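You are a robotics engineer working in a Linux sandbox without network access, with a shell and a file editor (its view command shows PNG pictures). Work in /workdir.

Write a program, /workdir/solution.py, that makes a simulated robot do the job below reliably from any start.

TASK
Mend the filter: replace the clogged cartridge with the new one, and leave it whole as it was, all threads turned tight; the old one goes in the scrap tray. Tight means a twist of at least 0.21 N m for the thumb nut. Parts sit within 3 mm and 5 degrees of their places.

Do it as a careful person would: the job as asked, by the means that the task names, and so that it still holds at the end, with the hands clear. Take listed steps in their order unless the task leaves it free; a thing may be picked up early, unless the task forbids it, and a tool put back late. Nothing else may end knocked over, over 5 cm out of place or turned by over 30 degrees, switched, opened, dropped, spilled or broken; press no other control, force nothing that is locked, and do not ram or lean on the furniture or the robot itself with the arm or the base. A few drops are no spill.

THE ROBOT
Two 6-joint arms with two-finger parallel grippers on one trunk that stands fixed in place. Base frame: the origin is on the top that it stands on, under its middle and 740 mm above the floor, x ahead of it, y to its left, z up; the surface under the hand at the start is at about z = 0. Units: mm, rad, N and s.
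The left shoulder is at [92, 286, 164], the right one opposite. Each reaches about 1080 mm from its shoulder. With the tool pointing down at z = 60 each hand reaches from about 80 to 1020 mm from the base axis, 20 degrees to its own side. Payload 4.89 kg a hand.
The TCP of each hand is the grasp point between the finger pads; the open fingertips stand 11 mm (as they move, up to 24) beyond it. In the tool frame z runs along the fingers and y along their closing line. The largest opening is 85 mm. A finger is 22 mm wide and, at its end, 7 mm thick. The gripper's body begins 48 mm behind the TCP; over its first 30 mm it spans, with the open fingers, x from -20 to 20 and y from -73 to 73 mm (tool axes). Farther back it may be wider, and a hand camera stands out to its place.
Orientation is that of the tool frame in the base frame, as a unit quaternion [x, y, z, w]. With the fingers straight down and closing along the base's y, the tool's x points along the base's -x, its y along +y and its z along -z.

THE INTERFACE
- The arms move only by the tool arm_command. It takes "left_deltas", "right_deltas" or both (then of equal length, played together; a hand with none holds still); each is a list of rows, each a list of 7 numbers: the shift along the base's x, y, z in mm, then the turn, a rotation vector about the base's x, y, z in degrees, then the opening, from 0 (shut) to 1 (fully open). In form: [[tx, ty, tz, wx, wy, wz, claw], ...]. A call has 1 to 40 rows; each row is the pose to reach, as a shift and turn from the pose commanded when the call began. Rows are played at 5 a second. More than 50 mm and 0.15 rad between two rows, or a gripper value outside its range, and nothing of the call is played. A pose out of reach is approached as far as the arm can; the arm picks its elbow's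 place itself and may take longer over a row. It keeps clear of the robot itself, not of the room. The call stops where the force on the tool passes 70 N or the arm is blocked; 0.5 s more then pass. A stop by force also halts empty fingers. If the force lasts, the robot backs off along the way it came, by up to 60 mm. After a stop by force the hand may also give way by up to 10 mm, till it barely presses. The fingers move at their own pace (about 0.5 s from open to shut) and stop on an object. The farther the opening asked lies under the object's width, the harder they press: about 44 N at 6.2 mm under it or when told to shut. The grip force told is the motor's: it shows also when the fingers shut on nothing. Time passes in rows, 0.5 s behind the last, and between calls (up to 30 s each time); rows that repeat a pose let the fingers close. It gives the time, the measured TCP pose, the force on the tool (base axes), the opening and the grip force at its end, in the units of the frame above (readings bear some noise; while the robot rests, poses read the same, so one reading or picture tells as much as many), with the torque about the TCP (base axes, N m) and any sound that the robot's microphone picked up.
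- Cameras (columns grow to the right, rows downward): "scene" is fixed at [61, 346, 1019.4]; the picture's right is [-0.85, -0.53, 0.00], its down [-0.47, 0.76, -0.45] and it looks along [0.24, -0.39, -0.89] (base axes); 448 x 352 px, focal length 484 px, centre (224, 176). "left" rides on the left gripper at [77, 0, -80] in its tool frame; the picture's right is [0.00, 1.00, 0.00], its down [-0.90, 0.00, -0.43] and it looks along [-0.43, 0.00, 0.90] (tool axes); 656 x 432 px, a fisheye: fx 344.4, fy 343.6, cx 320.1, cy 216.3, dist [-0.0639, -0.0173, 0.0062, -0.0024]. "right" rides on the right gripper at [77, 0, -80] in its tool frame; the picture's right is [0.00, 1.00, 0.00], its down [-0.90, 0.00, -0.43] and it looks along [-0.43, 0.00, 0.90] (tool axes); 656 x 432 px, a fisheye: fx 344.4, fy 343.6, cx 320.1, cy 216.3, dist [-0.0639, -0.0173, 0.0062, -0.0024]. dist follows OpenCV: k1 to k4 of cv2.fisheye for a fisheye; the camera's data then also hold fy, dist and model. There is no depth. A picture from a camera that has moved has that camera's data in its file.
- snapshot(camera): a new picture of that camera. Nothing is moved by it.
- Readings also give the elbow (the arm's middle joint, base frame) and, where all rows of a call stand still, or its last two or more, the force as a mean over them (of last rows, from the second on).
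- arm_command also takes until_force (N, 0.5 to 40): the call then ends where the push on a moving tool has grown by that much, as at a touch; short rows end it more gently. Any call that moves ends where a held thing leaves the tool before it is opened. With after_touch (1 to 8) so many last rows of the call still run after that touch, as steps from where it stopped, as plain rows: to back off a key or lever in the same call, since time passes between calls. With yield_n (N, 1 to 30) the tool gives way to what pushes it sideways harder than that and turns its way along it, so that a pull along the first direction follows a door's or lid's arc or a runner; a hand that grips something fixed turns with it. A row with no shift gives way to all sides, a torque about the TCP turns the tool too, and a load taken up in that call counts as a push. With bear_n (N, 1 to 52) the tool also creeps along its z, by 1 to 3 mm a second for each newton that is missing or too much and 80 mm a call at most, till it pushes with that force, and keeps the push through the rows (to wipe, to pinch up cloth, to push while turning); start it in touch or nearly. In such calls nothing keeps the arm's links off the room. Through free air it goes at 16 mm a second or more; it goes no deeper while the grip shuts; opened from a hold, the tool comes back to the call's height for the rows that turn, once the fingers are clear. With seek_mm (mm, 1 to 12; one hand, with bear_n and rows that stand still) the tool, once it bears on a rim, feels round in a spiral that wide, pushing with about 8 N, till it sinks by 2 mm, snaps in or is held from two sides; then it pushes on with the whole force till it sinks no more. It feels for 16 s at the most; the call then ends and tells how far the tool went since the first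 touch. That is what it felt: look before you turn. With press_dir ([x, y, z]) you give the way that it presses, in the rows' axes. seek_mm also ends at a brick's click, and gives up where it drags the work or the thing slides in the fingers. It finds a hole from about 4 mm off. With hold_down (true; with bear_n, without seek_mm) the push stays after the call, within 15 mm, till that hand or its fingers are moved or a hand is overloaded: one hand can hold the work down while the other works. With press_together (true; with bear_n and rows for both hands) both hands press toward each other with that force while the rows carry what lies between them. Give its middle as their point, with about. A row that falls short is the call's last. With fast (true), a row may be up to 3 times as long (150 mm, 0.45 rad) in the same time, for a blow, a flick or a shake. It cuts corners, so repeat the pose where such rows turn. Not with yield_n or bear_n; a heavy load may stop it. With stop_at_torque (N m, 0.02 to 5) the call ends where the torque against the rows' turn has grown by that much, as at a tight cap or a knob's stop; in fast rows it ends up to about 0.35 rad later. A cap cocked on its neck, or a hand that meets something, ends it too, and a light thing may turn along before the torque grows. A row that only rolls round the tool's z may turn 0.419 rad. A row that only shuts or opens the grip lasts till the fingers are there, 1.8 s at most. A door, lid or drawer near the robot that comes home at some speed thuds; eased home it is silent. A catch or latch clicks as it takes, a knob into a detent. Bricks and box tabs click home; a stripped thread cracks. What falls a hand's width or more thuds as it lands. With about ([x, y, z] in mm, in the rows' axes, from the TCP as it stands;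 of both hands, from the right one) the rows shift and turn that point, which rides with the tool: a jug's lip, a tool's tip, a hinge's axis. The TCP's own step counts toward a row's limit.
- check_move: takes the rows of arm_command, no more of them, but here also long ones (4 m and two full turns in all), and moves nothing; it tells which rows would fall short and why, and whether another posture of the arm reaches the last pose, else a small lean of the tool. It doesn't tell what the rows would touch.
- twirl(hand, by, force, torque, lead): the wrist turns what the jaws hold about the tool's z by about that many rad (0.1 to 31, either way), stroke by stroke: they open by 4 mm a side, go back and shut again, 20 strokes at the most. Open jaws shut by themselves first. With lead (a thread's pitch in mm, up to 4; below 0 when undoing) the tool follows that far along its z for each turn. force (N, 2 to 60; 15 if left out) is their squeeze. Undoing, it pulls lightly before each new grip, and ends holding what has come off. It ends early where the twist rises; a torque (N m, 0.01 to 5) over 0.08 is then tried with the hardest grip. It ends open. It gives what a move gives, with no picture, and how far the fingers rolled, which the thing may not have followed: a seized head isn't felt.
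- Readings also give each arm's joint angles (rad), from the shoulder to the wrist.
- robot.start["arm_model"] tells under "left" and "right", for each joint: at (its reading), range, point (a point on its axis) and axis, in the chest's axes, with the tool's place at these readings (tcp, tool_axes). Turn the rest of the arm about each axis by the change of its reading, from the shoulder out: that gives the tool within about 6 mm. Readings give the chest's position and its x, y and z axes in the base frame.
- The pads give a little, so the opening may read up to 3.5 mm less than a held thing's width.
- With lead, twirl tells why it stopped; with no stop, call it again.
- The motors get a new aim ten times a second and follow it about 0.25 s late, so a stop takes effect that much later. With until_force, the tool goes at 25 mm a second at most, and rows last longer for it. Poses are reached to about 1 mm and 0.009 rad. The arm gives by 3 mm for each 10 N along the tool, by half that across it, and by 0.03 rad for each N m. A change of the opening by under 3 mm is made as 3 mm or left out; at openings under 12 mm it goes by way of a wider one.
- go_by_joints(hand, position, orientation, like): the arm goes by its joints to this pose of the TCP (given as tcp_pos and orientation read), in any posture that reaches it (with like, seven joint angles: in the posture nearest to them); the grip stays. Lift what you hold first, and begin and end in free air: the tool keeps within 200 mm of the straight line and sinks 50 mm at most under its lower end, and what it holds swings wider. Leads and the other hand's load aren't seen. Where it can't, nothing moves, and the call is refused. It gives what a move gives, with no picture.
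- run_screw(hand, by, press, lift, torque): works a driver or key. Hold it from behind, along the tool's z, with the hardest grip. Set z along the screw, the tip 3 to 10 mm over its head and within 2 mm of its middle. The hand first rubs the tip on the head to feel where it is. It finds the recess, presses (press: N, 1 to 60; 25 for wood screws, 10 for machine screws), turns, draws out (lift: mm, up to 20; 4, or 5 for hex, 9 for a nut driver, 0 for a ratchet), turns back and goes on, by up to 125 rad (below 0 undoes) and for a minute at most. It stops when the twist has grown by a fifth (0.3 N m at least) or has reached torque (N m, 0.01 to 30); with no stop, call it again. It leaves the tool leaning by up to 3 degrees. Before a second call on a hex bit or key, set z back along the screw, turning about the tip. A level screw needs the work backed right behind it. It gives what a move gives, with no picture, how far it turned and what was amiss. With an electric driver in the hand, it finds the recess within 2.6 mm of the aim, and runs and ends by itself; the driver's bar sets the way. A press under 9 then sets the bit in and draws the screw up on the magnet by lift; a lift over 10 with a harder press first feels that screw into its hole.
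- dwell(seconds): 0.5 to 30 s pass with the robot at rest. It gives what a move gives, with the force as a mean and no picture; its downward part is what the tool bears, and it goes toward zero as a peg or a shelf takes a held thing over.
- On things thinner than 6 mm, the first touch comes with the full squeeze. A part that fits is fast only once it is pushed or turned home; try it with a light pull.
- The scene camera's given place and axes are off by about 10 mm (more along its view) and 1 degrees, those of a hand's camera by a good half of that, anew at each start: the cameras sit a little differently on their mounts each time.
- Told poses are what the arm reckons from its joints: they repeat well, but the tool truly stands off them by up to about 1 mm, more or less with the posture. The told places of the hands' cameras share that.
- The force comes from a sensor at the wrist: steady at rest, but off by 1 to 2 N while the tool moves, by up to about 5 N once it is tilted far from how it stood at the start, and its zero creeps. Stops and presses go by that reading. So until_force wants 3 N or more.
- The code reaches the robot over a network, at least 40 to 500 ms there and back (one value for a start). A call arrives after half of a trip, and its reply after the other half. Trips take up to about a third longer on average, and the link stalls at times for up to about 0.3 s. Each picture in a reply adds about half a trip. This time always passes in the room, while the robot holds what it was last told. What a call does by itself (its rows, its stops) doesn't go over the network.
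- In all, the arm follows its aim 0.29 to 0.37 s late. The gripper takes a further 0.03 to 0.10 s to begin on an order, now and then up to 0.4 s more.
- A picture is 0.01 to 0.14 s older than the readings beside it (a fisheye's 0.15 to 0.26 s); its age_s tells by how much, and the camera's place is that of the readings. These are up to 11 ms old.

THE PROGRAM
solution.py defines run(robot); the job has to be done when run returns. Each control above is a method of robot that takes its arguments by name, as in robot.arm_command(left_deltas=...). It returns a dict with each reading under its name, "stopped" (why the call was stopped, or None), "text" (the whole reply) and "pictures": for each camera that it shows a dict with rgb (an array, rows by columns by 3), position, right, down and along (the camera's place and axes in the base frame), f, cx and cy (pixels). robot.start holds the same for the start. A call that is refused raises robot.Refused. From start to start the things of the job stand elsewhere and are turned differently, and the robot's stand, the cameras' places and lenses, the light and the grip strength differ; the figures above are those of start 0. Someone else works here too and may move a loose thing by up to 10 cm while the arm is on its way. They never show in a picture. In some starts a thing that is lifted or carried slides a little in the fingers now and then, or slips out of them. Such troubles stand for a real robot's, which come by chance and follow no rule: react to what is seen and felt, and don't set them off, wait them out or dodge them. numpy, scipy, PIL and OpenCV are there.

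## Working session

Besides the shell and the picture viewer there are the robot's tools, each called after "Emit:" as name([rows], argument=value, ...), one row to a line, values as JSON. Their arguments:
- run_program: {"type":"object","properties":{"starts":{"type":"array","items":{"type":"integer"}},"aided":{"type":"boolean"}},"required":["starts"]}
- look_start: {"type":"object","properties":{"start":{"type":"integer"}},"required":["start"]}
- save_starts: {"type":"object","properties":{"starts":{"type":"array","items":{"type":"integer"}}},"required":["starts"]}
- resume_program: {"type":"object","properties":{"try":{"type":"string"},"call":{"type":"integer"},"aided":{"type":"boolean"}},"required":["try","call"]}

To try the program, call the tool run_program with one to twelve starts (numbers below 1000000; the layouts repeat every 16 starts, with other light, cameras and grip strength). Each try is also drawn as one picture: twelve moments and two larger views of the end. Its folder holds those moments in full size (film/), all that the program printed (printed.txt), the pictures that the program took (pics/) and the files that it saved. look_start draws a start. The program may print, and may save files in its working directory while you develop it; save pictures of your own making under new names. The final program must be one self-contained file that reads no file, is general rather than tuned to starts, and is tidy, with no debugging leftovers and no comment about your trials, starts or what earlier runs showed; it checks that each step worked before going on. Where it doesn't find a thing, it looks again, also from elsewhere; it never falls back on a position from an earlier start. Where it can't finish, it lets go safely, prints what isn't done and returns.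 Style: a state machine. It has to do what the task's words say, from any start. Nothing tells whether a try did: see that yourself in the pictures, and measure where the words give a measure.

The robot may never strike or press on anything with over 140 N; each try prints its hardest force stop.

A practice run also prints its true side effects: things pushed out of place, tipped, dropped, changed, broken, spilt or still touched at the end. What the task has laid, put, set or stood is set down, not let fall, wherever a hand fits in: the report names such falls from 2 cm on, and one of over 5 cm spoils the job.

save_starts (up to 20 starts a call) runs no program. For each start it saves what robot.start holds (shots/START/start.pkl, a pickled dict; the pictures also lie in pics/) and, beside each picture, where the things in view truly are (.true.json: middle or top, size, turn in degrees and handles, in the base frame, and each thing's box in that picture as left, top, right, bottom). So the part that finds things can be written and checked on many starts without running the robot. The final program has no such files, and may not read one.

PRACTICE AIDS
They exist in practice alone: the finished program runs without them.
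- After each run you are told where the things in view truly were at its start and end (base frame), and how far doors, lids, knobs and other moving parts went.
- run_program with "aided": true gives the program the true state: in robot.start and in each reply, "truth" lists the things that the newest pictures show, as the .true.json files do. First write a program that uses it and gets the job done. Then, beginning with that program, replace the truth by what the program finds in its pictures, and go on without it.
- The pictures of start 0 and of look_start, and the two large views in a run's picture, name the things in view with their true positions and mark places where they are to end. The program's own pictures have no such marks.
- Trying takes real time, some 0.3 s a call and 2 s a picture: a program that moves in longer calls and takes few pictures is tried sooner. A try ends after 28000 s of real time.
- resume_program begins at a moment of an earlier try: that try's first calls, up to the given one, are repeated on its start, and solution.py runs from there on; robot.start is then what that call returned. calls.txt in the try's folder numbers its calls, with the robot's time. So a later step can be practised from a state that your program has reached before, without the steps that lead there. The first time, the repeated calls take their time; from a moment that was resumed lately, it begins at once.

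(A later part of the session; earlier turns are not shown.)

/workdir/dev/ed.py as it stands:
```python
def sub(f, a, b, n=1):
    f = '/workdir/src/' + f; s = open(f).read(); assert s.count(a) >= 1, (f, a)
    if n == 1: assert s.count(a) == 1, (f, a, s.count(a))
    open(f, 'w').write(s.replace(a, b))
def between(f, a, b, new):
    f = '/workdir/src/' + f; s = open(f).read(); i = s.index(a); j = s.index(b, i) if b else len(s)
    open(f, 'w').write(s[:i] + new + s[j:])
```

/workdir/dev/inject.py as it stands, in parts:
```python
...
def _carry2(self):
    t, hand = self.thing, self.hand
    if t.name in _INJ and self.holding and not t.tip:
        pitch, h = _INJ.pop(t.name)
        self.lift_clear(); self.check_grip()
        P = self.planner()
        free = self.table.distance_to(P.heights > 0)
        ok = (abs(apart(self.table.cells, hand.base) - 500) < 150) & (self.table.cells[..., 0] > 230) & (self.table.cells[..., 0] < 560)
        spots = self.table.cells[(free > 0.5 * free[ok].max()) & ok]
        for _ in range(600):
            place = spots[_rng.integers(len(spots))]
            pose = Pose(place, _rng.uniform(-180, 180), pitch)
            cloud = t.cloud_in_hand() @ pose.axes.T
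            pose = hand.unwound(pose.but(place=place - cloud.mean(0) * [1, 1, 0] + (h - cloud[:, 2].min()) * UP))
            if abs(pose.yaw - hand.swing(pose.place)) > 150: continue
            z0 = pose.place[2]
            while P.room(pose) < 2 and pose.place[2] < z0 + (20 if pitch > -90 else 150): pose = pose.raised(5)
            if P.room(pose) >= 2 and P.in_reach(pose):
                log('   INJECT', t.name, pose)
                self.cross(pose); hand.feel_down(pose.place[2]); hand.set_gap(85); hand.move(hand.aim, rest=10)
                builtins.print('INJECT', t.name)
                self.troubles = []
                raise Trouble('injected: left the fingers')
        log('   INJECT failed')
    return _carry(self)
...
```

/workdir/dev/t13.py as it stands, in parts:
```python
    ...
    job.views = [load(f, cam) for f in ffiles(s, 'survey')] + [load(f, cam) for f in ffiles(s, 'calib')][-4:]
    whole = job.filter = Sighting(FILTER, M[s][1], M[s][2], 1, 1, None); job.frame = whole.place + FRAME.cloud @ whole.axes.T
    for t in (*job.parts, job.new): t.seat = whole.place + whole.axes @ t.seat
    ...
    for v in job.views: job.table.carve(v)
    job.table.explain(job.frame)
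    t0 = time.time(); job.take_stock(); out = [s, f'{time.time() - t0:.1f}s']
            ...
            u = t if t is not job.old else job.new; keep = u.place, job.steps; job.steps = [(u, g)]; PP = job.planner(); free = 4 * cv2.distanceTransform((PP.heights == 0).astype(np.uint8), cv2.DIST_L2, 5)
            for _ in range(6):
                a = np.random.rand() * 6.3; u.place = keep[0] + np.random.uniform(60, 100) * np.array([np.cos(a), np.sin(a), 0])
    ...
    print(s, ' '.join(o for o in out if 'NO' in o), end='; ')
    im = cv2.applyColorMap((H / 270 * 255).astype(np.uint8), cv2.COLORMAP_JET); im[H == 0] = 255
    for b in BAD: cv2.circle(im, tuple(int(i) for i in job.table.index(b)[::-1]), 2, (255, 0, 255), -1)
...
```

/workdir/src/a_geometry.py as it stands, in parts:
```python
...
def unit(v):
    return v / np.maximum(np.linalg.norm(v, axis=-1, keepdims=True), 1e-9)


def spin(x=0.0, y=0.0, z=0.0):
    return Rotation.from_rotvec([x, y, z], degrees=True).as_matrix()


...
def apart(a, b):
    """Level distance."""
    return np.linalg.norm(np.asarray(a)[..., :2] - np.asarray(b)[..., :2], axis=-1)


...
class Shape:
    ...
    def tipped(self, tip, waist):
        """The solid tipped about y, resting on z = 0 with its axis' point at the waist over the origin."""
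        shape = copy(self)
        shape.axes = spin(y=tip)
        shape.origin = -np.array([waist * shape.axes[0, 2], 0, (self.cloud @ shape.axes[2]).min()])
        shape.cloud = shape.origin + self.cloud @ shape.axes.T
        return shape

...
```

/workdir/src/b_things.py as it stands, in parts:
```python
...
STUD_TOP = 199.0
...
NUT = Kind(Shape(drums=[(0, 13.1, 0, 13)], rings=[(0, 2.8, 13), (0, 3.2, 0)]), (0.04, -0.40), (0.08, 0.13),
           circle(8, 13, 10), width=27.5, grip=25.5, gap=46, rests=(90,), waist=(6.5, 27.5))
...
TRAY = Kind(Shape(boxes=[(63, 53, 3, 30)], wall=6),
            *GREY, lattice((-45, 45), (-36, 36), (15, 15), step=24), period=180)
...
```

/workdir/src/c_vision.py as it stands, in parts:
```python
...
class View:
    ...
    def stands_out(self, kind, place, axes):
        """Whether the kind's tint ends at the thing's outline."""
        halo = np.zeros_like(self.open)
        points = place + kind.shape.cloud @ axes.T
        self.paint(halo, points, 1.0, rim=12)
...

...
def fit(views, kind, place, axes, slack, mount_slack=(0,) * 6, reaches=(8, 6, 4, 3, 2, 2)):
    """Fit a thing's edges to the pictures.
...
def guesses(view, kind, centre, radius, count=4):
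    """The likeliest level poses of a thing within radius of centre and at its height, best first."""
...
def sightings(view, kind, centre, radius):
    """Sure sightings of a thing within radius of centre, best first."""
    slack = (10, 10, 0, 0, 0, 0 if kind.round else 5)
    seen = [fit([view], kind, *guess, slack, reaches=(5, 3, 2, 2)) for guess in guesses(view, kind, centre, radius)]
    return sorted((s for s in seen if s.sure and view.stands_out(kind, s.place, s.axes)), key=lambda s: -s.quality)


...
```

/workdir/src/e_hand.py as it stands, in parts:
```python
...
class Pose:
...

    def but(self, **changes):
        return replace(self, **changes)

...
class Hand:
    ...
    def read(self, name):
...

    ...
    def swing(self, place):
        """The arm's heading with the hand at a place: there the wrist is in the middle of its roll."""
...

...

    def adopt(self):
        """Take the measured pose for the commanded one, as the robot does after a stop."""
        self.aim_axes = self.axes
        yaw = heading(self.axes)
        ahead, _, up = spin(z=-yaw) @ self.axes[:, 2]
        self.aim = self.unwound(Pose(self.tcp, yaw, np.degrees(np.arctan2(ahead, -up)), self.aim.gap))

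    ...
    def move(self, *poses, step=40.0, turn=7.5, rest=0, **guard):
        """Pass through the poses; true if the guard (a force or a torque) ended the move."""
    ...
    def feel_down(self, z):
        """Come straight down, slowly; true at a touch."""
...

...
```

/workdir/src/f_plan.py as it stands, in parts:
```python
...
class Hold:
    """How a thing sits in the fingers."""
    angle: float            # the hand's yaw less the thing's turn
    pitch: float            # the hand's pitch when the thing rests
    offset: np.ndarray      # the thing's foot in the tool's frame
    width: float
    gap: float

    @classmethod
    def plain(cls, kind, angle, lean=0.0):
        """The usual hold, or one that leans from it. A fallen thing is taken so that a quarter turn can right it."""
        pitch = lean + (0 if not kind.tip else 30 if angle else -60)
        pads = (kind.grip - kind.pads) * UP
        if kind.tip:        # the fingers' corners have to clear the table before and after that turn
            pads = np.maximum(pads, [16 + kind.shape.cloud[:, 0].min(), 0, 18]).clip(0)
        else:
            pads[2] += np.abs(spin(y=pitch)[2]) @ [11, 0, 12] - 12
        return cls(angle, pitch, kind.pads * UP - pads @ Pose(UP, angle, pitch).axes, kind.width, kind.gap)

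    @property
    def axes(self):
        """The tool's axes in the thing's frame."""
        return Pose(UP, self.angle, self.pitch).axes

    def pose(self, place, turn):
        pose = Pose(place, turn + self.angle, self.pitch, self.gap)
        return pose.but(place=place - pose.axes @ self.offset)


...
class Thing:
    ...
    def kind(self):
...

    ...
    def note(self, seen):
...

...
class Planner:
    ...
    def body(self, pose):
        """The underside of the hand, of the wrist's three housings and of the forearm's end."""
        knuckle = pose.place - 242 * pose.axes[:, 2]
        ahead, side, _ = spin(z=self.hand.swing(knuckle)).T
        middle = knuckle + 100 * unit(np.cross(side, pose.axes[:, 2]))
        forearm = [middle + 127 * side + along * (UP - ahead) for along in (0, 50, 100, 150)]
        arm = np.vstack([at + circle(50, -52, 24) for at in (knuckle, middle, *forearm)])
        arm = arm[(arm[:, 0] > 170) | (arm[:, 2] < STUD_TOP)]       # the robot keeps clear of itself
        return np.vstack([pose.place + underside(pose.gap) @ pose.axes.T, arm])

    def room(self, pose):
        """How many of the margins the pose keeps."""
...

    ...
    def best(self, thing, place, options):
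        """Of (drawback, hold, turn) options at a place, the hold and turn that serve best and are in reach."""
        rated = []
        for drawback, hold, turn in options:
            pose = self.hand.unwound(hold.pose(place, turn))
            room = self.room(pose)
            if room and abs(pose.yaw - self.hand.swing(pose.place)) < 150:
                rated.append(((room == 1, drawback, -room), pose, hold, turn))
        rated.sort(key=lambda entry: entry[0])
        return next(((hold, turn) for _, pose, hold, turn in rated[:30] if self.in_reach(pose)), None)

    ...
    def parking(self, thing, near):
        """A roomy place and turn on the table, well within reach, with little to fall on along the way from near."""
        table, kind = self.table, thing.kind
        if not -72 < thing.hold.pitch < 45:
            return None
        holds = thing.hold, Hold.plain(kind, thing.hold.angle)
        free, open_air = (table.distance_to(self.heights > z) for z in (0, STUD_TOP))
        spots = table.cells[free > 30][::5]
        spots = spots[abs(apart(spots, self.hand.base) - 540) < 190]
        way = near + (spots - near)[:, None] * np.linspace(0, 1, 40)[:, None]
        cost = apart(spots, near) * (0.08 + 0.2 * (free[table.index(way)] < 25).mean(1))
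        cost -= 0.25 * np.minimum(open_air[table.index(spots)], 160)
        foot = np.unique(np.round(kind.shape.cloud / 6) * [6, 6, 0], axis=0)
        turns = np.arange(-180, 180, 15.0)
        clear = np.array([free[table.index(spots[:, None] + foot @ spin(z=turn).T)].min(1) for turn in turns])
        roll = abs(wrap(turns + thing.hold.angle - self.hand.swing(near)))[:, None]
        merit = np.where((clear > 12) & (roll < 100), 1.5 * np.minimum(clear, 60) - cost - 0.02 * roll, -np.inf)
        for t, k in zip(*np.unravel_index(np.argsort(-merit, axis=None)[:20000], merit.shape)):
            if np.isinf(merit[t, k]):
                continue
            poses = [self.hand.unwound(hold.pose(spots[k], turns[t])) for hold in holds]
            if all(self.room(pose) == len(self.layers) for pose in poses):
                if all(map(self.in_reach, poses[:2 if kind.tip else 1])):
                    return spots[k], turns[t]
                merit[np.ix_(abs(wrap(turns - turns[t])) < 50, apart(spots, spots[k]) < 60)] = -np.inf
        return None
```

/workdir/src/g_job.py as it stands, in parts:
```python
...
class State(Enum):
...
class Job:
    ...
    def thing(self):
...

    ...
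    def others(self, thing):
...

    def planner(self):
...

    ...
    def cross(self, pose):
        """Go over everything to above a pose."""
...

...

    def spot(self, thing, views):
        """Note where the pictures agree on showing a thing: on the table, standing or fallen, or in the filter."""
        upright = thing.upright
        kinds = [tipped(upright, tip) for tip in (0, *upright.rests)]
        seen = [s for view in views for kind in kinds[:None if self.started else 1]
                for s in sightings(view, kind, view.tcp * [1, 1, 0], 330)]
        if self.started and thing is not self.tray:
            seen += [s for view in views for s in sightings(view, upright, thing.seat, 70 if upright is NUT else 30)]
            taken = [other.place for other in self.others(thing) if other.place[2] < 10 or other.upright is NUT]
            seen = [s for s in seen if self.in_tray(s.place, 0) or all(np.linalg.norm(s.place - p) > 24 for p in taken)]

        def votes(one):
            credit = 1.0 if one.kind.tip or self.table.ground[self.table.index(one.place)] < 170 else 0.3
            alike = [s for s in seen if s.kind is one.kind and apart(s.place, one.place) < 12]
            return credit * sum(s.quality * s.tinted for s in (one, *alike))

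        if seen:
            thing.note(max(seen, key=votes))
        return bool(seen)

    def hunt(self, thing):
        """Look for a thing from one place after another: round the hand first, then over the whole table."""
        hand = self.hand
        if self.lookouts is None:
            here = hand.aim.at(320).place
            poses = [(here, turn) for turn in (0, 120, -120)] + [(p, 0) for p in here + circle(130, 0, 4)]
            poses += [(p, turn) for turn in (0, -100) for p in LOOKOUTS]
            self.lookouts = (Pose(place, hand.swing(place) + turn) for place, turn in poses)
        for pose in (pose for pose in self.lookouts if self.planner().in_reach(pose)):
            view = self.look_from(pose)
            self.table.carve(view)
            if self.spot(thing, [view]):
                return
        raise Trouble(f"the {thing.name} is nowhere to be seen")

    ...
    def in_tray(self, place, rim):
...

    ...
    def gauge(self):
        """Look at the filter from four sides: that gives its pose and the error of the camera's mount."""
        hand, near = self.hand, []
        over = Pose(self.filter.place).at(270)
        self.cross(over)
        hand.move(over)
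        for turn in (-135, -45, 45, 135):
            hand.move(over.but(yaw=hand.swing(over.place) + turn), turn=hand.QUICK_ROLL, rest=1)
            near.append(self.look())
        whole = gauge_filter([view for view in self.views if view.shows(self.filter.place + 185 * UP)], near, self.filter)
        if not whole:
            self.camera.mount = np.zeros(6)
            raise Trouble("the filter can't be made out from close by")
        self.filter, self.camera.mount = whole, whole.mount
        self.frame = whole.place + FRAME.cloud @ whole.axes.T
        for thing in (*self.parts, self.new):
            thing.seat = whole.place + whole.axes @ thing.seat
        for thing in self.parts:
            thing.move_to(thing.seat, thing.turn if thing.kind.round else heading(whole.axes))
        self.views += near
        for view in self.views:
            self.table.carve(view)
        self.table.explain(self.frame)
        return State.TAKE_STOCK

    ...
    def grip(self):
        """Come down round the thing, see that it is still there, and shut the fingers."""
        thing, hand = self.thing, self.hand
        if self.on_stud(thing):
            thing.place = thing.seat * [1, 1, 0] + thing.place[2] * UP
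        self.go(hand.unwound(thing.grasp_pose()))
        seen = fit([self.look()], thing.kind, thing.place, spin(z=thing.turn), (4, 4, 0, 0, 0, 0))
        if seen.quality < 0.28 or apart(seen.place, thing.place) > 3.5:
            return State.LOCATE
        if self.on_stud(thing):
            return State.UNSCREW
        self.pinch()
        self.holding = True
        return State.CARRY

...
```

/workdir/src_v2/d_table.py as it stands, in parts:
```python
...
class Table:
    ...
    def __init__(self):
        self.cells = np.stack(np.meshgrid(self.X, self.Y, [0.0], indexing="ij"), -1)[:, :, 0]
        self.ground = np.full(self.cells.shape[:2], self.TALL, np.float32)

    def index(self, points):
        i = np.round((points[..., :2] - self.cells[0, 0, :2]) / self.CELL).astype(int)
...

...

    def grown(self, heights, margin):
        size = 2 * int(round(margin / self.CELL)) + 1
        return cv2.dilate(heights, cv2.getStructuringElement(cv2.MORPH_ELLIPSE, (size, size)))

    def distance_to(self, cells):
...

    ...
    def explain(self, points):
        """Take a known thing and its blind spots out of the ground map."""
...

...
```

```bash
cd /workdir/dev && cat > /tmp/e5.py <<'EOF'
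import sys; sys.path.insert(0, '/workdir/dev')
from ed import *
C = 'c_vision.py'; D = 'd_table.py'; F = 'f_plan.py'; G = 'g_job.py'
sub(C, '''    seen = [fit([view], kind, *guess, slack, reaches=(5, 3, 2, 2)) for guess in guesses(view, kind, centre, radius)]
    return sorted((s for s in seen if s.sure and view.stands_out(kind, s.place, s.axes)), key=lambda s: -s.quality)
''', '''    poses = guesses(view, kind, centre, radius)
    if kind.period == 360:      # its body may lie there the other way round
        middle = kind.shape.origin + kind.shape.axes[:, 2] * np.mean(kind.shape.drums[0][2:])
        poses += [(place + 2 * middle[0] * axes[:, 0], axes @ spin(z=180)) for place, axes in poses]
    seen = [fit([view], kind, *pose, slack, reaches=(5, 3, 2, 2)) for pose in poses]
    return [s for s in seen if s.sure and view.stands_out(kind, s.place, s.axes)]
''')
sub(C, '"""Sure sightings of a thing within radius of centre, best first."""', '"""Sure sightings of a thing within radius of centre."""')
sub(D, '''        self.ground = np.full(self.cells.shape[:2], self.TALL, np.float32)
''', '''        self.ground = np.full(self.cells.shape[:2], self.TALL, np.float32)
        self.beyond = np.zeros(self.ground.shape, bool)
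''')
sub(D, '''    def grown(self''', '''    def find_edges(self):
        """Past the table's far edge and its left one nothing stands, and nothing can be put."""
        for axis in (0, 1):
            reach = self.cells[..., axis]
            self.beyond |= reach > np.percentile((reach * (self.ground == 0)).max(axis), 70) - 16
        self.ground[self.beyond] = 1

    def grown(self''')
sub(F, '''        free, open_air = (table.distance_to(self.heights > z) for z in (0, STUD_TOP))
''', '''        free, open_air = (table.distance_to(table.beyond | (self.heights > z)) for z in (0, STUD_TOP))
''')
sub(G, '''        self.table.explain(self.frame)
''', '''        self.table.find_edges()
        self.table.explain(self.frame)
''')
between(G, '    def spot(self', '    def hunt(self', '''    def spot(self, thing, views):
        """Note where the pictures agree on showing a thing: on the table, standing or fallen, or in the filter."""
        upright, at_large = thing.upright, self.started and thing is not self.tray
        seen = [s for view in views for tip in (0, *(upright.rests if at_large else ()))
                for s in sightings(view, tipped(upright, tip), view.tcp * [1, 1, 0], 330)]
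        if at_large:
            heights = self.planner().heights
            seen = [s for s in seen if self.could_be(s, heights)]
            seen += [s for view in views for s in sightings(view, upright, thing.seat, 70 if upright is NUT else 30)]
            twins = [other.place for other in self.others(thing) if other.upright is upright]
            seen = [s for s in seen if all(np.linalg.norm(s.place - place) > 20 for place in twins)]

        def votes(one):
            credit = 1.0 if self.table.ground[self.table.index(one.place)] < 170 else 0.3
            near = [s for s in seen if s.kind is one.kind and apart(s.place, one.place) < 12] if len(views) > 1 else []
            return credit * sum(max(s.evidence, 1) * s.tinted for s in (one, *near))

        if seen:
            thing.note(max(seen, key=votes))
        return bool(seen)

    def could_be(self, seen, heights):
        """Whether nothing else is known to be where a thing seems to be; the tray can pass for a fallen grey part."""
        taken = heights[self.table.index(seen.place + seen.kind.shape.cloud @ seen.axes.T)] > 10
        mirage = seen.kind.tip and seen.kind.tint == TRAY.tint and self.in_tray(seen.place, -25)
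        return taken.mean() < 0.45 and not mirage

''')
sub(G, '''        if seen.quality < 0.28 or apart(seen.place, thing.place) > 3.5:
            return State.LOCATE
''', '''        if seen.quality < 0.28 or apart(seen.place, thing.place) > 3.5:
            thing.barred += (hand.aim,) * (self.states > 12)
            return State.LOCATE
''')
sub(G, "            thing.barred += (hand.aim,) * (self.states > 12)\n", "            thing.barred += (hand.aim,)\n")
EOF
python3 /tmp/e5.py; sed -i 's/Sighting(FILTER, M\[s\]\[1\], M\[s\]\[2\], 1, 1, None)/Sighting(FILTER, M[s][1], M[s][2], 1, 1, 1, None)/; s/    job.table.explain(job.frame)/    job.table.find_edges(); job.table.explain(job.frame)/; s/if .NO. in o)/if "NO" in o or o.startswith(("new cart", "tray")))/; s/for _ in range(6):/for _ in range(2):/; s/im\[H == 0\] = 255/im[H == 0] = 255; im[job.table.beyond] = 160/' t13.py; time python3 t13.py
```

```text
012_start1 new cart 2.0 tray 0.7; 012_start2 new cart 1.0 tray 1.3; 012_start3 new cart 0.9 tray 1.6; 012_start4 new cart 0.3 tray 1.7; 012_start5 new cart 0.6 tray 2.3; 012_start6 new cart 0.7 tray 9.3; 013_start6 new cart 0.7 tray 1.4; 013_start7 new cart 0.5 tray 11.2; 013_start8 new cart 0.6 tray 2.6; 013_start9 new cart 1.0 tray 1.7; 013_start10 new cart 1.0 tray 1.9; 013_start11 new cart 0.3 tray 2.3; 013_start12 new cart 0.7 tray 1.4; 013_start13 new cart 0.4 tray 1.1; 013_start14 new cart 0.3 tray 0.7; 013_start15 new cart 0.7 tray 0.5; Counter({(0, 4): 88, (0, 3): 16, None: 9, (10, 3): 6, (0, 2): 6, (10, 4): 5, (10, 2): 3, (20, 3): 3, (20, 2): 2})
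Counter({'yoke': 6, 'new cartridge': 2, 'right thumb nut': 1})
real	2m1.433s
user	2m0.364s
sys	0m6.322s
```

View /workdir/pics/v.png

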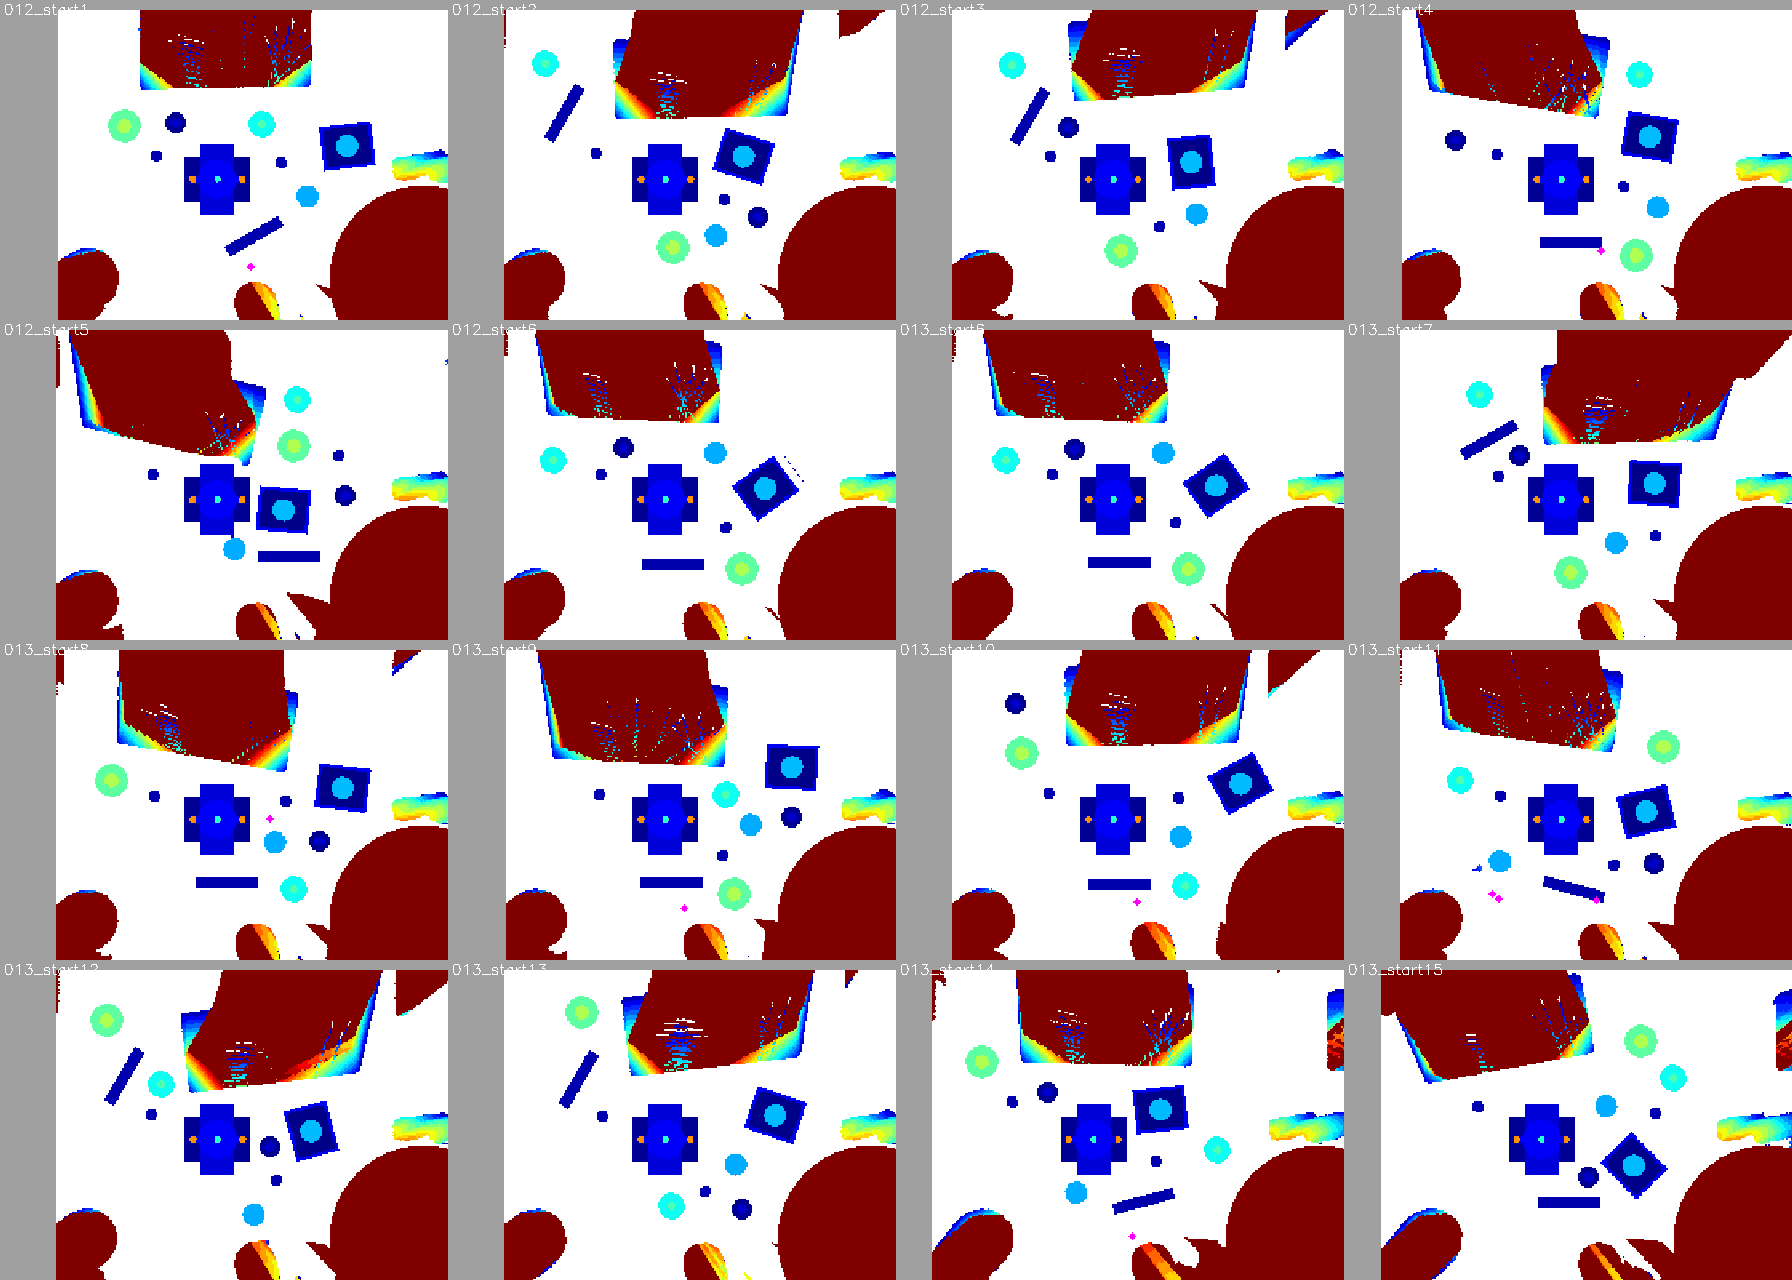

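```bash
cd /workdir/dev && python3 - <<'EOF'
import sys; sys.path.insert(0, '/workdir/dev')
from ed import *
sub('g_job.py', "sum(max(s.evidence, 1) * s.tinted for s in (one, *near))", "sum(s.quality * s.tinted * max(s.evidence, 1) ** 0.8 for s in (one, *near))")
sub('g_job.py', "s.quality * s.tinted * max(s.evidence, 1) ** 0.8", "s.quality * s.tinted * max(s.evidence, 1)")
sub('f_plan.py', "abs(apart(spots, self.hand.base) - 540) < 190", "abs(apart(spots, self.hand.base) - 530) < 200")
sub('f_plan.py', "cost -= 0.25 * np.minimum(open_air[table.index(spots)], 160)", "cost -= 0.5 * np.minimum(open_air[table.index(spots)], 150)")
EOF
sed -i 's/for _ in range(2):/for _ in range(8):/' t13.py; sed -i '2a np.random.seed(1)' t13.py; time python3 t13.py
```

```text
012_start1 new cart 2.0 tray 0.7; 012_start2 new cart 1.0 tray 1.3; 012_start3 new cart 0.9 tray 1.6; 012_start4 new cart 0.3 tray 1.7; 012_start5 new cart 0.6 tray 2.3; 012_start6 new cart 0.6 tray 1.4; 013_start6 new cart 0.7 tray 1.4; 013_start7 new cart 0.5 tray 0.8; 013_start8 new cart 0.6 tray 2.6; 013_start9 new cart 1.0 tray 0.8; 013_start10 new cart 1.0 tray 1.9; 013_start11 new cart 0.3 tray 1.2; 013_start12 new cart 0.7 tray 1.4; 013_start13 new cart 0.4 tray 1.7; 013_start14 new cart 0.3 tray 0.7; 013_start15 new cart 0.7 tray 0.5; Counter({(0, 4): 396, (0, 3): 49, (0, 2): 35, None: 27, (10, 3): 14, (20, 3): 14, (10, 2): 12, (10, 4): 12, (20, 2): 9, (35, 2): 5, (0, 1): 4, (20, 4): 3, (10, 1): 2})
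Counter({'new cartridge': 10, 'yoke': 8, 'end cap': 5, 'right thumb nut': 4})
real	2m29.290s
user	2m28.212s
sys	0m6.422s
```

View /workdir/pics/v.png

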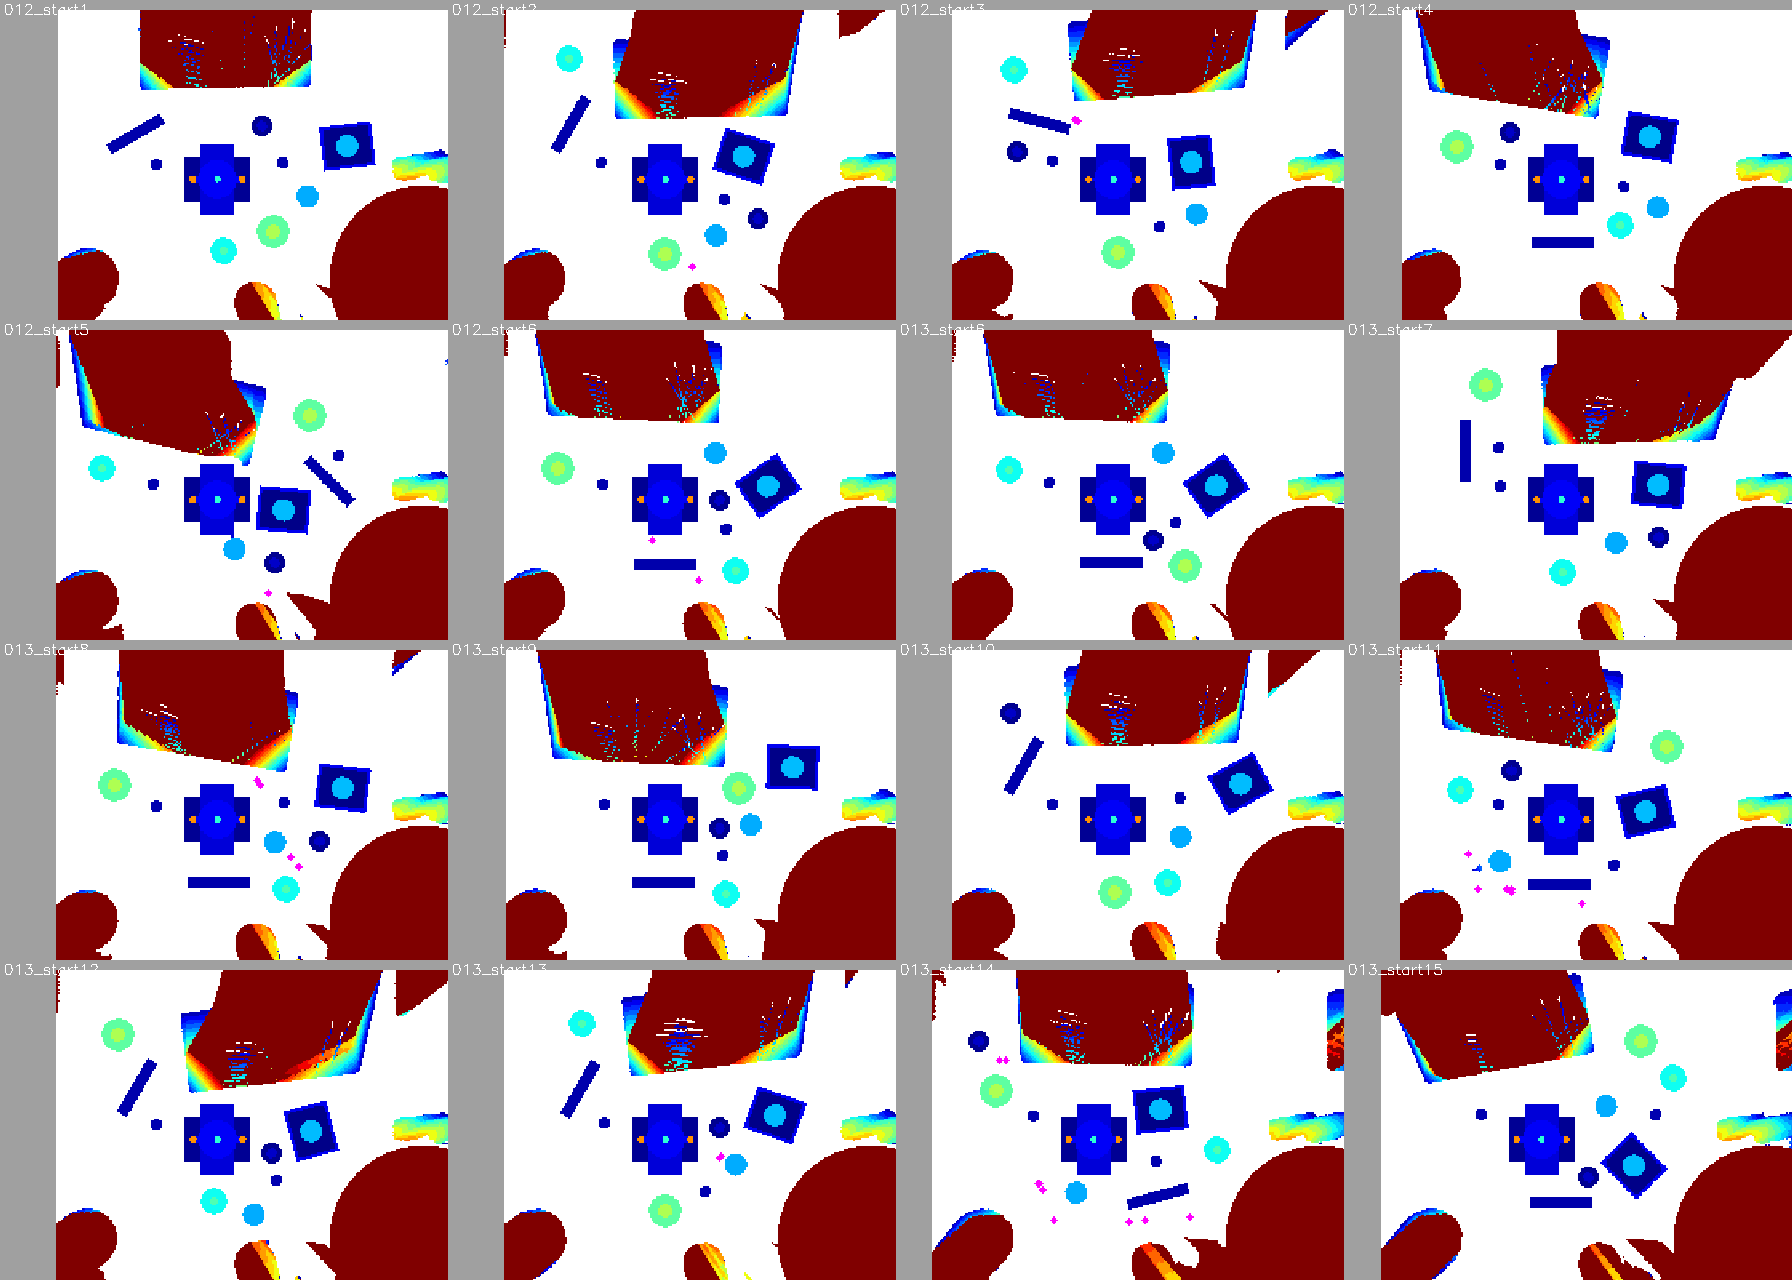

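```bash
cd /workdir/dev && python3 - <<'EOF'
import sys; sys.path.insert(0, '/workdir/dev')
from ed import *
F = 'f_plan.py'
sub(F, "cost -= 0.5 * np.minimum(open_air[table.index(spots)], 150)", "cost -= 0.3 * np.minimum(open_air[table.index(spots)], 160)")
sub(F, '''        knuckle = pose.place - 242 * pose.axes[:, 2]
        ahead, side, _ = spin(z=self.hand.swing(knuckle)).T
        middle = knuckle + 100 * unit(np.cross(side, pose.axes[:, 2]))
''', '''        ahead, side, _ = spin(z=self.hand.swing(pose.wrist)).T
        middle = pose.wrist + 100 * unit(np.cross(side, pose.axes[:, 2]))
''')
sub(F, "for at in (knuckle, middle, *forearm)", "for at in (pose.wrist, middle, *forearm)")
sub(F, '''            room = self.room(pose)
            if room and abs(pose.yaw - self.hand.swing(pose.place)) < 150:
''', '''            room = self.hand.at_ease(pose) and self.room(pose)
            if room:
''')
E = 'e_hand.py'
sub(E, '''    def but(self, **changes):''', '''    @property
    def wrist(self):
        return self.place - 242 * self.axes[:, 2]

    def but(self, **changes):''')
sub(E, '''    def adopt(self):''', '''    def at_ease(self, pose):
        """Whether the wrist is clear of the arm's base and of the ends of its roll."""
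        return apart(pose.wrist, self.base) > 220 and abs(pose.yaw - self.swing(pose.place)) < 150

    def adopt(self):''')
s = open('/workdir/dev/inject.py').read()
s = s.replace("(free > 0.5 * free[ok].max())", "(free > 0.7 * free[ok].max())").replace("(abs(apart(self.table.cells, hand.base) - 500) < 150)", "(abs(apart(self.table.cells, hand.base) - 450) < 200)")
s = s.replace("self.cross(pose); hand.feel_down(pose.place[2]);", "self.cross(pose); hand.move(pose.but(gap=0), step=15, rest=2);")
open('/workdir/dev/inject.py', 'w').write(s)
EOF
./build.sh dev dev/inject.py
```

```text
1470 solution.py
```

Emit:
run_program(starts=[1,8,13], aided=true)

```text
start 1: the program ran to its end; ended at 1619 s after 664 calls; force stops 0; side effects: none; picture: runs/019_start1/film.png
truly, at the start (base frame, mm): new cartridge middle [266.0, -130.0, 40.0], turned -146.0 degrees; blue filter bell middle [310.0, 95.0, 98.0], turned -90.0 degrees; yellow yoke middle [310.0, 95.0, 179.0], turned -90.0 degrees; thumb nut middle [310.0, 157.0, 191.0], turned -90.0 degrees; thumb nut middle [310.0, 33.0, 191.0], turned -90.0 degrees; scrap tray top [394.0, -230.0, 4.0], turned -83.0 degrees; filter leaflet middle [634.0, 76.0, 133.0], turned -89.0 degrees; scrap tray middle [394.0, -230.0, 15.0], turned -83.0 degrees; green bottle middle [335.0, -370.0, 64.0], turned -87.0 degrees
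truly, at the end (base frame, mm): blue filter bell middle [311.0, 96.0, 98.0], turned 148.0 degrees; yellow yoke middle [311.0, 96.0, 178.0], turned -90.0 degrees; thumb nut middle [310.0, 157.0, 191.0], turned -155.0 degrees; thumb nut middle [310.0, 33.0, 191.0], turned 149.0 degrees; clogged cartridge middle [393.0, -229.0, 44.0], turned -90.0 degrees; scrap tray top [394.0, -230.0, 4.0], turned -83.0 degrees; red bottle middle [330.0, -460.0, 64.0], turned -84.0 degrees; green bottle middle [335.0, -370.0, 64.0], turned -87.0 degrees; blue bottle middle [235.0, -460.0, 64.0], turned -94.0 degrees; yellow bottle middle [240.0, -370.0, 64.0], turned -99.0 degrees; bottle leaflet middle [579.0, -705.0, 133.0], turned -90.0 degrees; filter leaflet middle [634.0, 76.0, 133.0], turned -89.0 degrees
INJECT left thumb nut
INJECT bell
.. bell grip -> LOCATE
INJECT screen
INJECT end cap
INJECT new cartridge
.. left thumb nut put_down -> CARRY
The filter is mended.

start 8: the program ran to its end; ended at 1056 s after 565 calls; force stops 0; side effects: filter end on the floor; picture: runs/019_start8/film.png
truly, at the start (base frame, mm): new cartridge middle [252.0, -48.0, 40.0], turned -117.0 degrees; blue filter bell middle [310.0, 95.0, 98.0], turned -90.0 degrees; yellow yoke middle [310.0, 95.0, 179.0], turned -90.0 degrees; thumb nut middle [310.0, 157.0, 191.0], turned -90.0 degrees; thumb nut middle [310.0, 33.0, 191.0], turned -90.0 degrees; scrap tray top [389.0, -220.0, 4.0], turned -98.0 degrees; filter leaflet middle [561.0, 119.0, 133.0], turned -100.0 degrees; scrap tray middle [389.0, -220.0, 15.0], turned -98.0 degrees; green bottle middle [335.0, -370.0, 64.0], turned -87.0 degrees
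truly, at the end (base frame, mm): new cartridge middle [252.0, -48.0, 40.0], turned -117.0 degrees; steel screen middle [451.0, 395.0, 62.0], turned 78.0 degrees; blue filter bell middle [127.0, -97.0, 74.0], turned 43.0 degrees; yellow yoke middle [152.0, 96.0, 6.0], turned -90.0 degrees; thumb nut middle [380.0, 336.0, 7.0], turned 105.0 degrees; thumb nut middle [348.0, -80.0, 7.0], turned -98.0 degrees; clogged cartridge middle [311.0, 95.0, 64.0], turned -90.0 degrees; scrap tray top [389.0, -220.0, 4.0], turned -98.0 degrees; red bottle middle [330.0, -460.0, 64.0], turned -84.0 degrees; scrap tray middle [389.0, -220.0, 15.0], turned -98.0 degrees; green bottle middle [335.0, -370.0, 64.0], turned -87.0 degrees; blue bottle middle [235.0, -460.0, 64.0], turned -94.0 degrees; yellow bottle middle [240.0, -370.0, 64.0], turned -99.0 degrees; filter leaflet middle [561.0, 119.0, 133.0], turned -100.0 degrees; bottle leaflet middle [579.0, -705.0, 133.0], turned -90.0 degrees
INJECT left thumb nut
.. left thumb nut grip -> LOCATE
INJECT bell
INJECT screen
INJECT end cap
T end cap TABLE search the end cap is nowhere to be seen [ 370. -130.  380.]
T end cap TABLE search the end cap is nowhere to be seen [ 370. -131.  379.]
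T end cap TABLE search the end cap is nowhere to be seen [ 370. -130.  379.]
T end cap TABLE search the end cap is nowhere to be seen [ 370. -130.  379.]
T end cap TABLE search the end cap is nowhere to be seen [ 370. -130.  379.]
T end cap TABLE search the end cap is nowhere to be seen [ 370. -131.  379.]
Stopped: the end cap is nowhere to be seen.
Not done: the end cap isn't set aside.
Not done: the clogged cartridge isn't put in the scrap tray.
Not done: the new cartridge isn't fitted.
Not done: the end cap isn't fitted.
Not done: the screen isn't fitted.
Not done: the bell isn't fitted.
Not done: the yoke isn't fitted.
Not done: the right thumb nut isn't fitted.
Not done: the left thumb nut isn't fitted.
Not done: the right thumb nut isn't turned tight.
Not done: the left thumb nut isn't turned tight.

start 13: the program ran to its end; ended at 456 s after 172 calls; force stops 0; side effects: none; picture: runs/019_start13/film.png
truly, at the start (base frame, mm): new cartridge middle [248.0, -81.0, 40.0], turned 156.0 degrees; blue filter bell middle [310.0, 95.0, 98.0], turned -90.0 degrees; yellow yoke middle [310.0, 95.0, 179.0], turned -90.0 degrees; thumb nut middle [310.0, 157.0, 191.0], turned -90.0 degrees; thumb nut middle [310.0, 33.0, 191.0], turned -90.0 degrees; scrap tray top [372.0, -180.0, 4.0], turned -109.0 degrees; filter leaflet middle [587.0, -17.0, 133.0], turned -83.0 degrees; scrap tray middle [372.0, -180.0, 15.0], turned -109.0 degrees; green bottle middle [335.0, -370.0, 64.0], turned -87.0 degrees
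truly, at the end (base frame, mm): new cartridge middle [248.0, -81.0, 40.0], turned 156.0 degrees; steel screen middle [310.0, 95.0, 86.0], turned -90.0 degrees; blue filter bell middle [643.0, 179.0, 42.0], turned 21.0 degrees; yellow yoke middle [349.0, 256.0, 6.0], turned -15.0 degrees; thumb nut middle [379.0, 385.0, 7.0], turned 12.0 degrees; thumb nut middle [177.0, 0.0, 7.0], turned -113.0 degrees; scrap tray top [372.0, -180.0, 4.0], turned -109.0 degrees; red bottle middle [330.0, -460.0, 64.0], turned -84.0 degrees; green bottle middle [335.0, -370.0, 64.0], turned -87.0 degrees; blue bottle middle [235.0, -460.0, 64.0], turned -94.0 degrees; yellow bottle middle [240.0, -370.0, 64.0], turned -99.0 degrees; filter leaflet middle [587.0, -19.0, 133.0], turned -84.0 degrees; bottle leaflet middle [579.0, -705.0, 133.0], turned -90.0 degrees
INJECT left thumb nut
INJECT bell
T bell TABLE carry stopped in row 21 (left hand): the arm was blocked [571. 327. 334.]
T bell TABLE carry stopped in row 18 (left hand): the arm was blocked [583. 327. 334.]
T bell TABLE carry stopped in row 18 (left hand): the arm was blocked [571. 328. 334.]
T bell TABLE carry stopped in row 17 (left hand): the arm was blocked [567. 328. 340.]
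T bell TABLE carry stopped in row 18 (left hand): the arm was blocked [583. 327. 334.]
T bell TABLE carry stopped in row 18 (left hand): the arm was blocked [571. 327. 333.]
While drawing back: stopped in row 17 (left hand): the arm was blocked (hand on something outside); the commanded pose is now the measured one.
Stopped: stopped in row 18 (left hand): the arm was blocked (hand on something outside); the commanded pose is now the measured one.
Not done: the bell isn't set aside.
Not done: the screen isn't set aside.
Not done: the end cap isn't set aside.
Not done: the clogged cartridge isn't put in the scrap tray.
Not done: the new cartridge isn't fitted.
Not done: the end cap isn't fitted.
Not done: the screen isn't fitted.
Not done: the bell isn't fitted.
Not done: the yoke isn't fitted.
Not done: the right thumb nut isn't fitted.
Not done: the left thumb nut isn't fitted.
Not done: the right thumb nut isn't turned tight.
Not done: the left thumb nut isn't turned tight.
```

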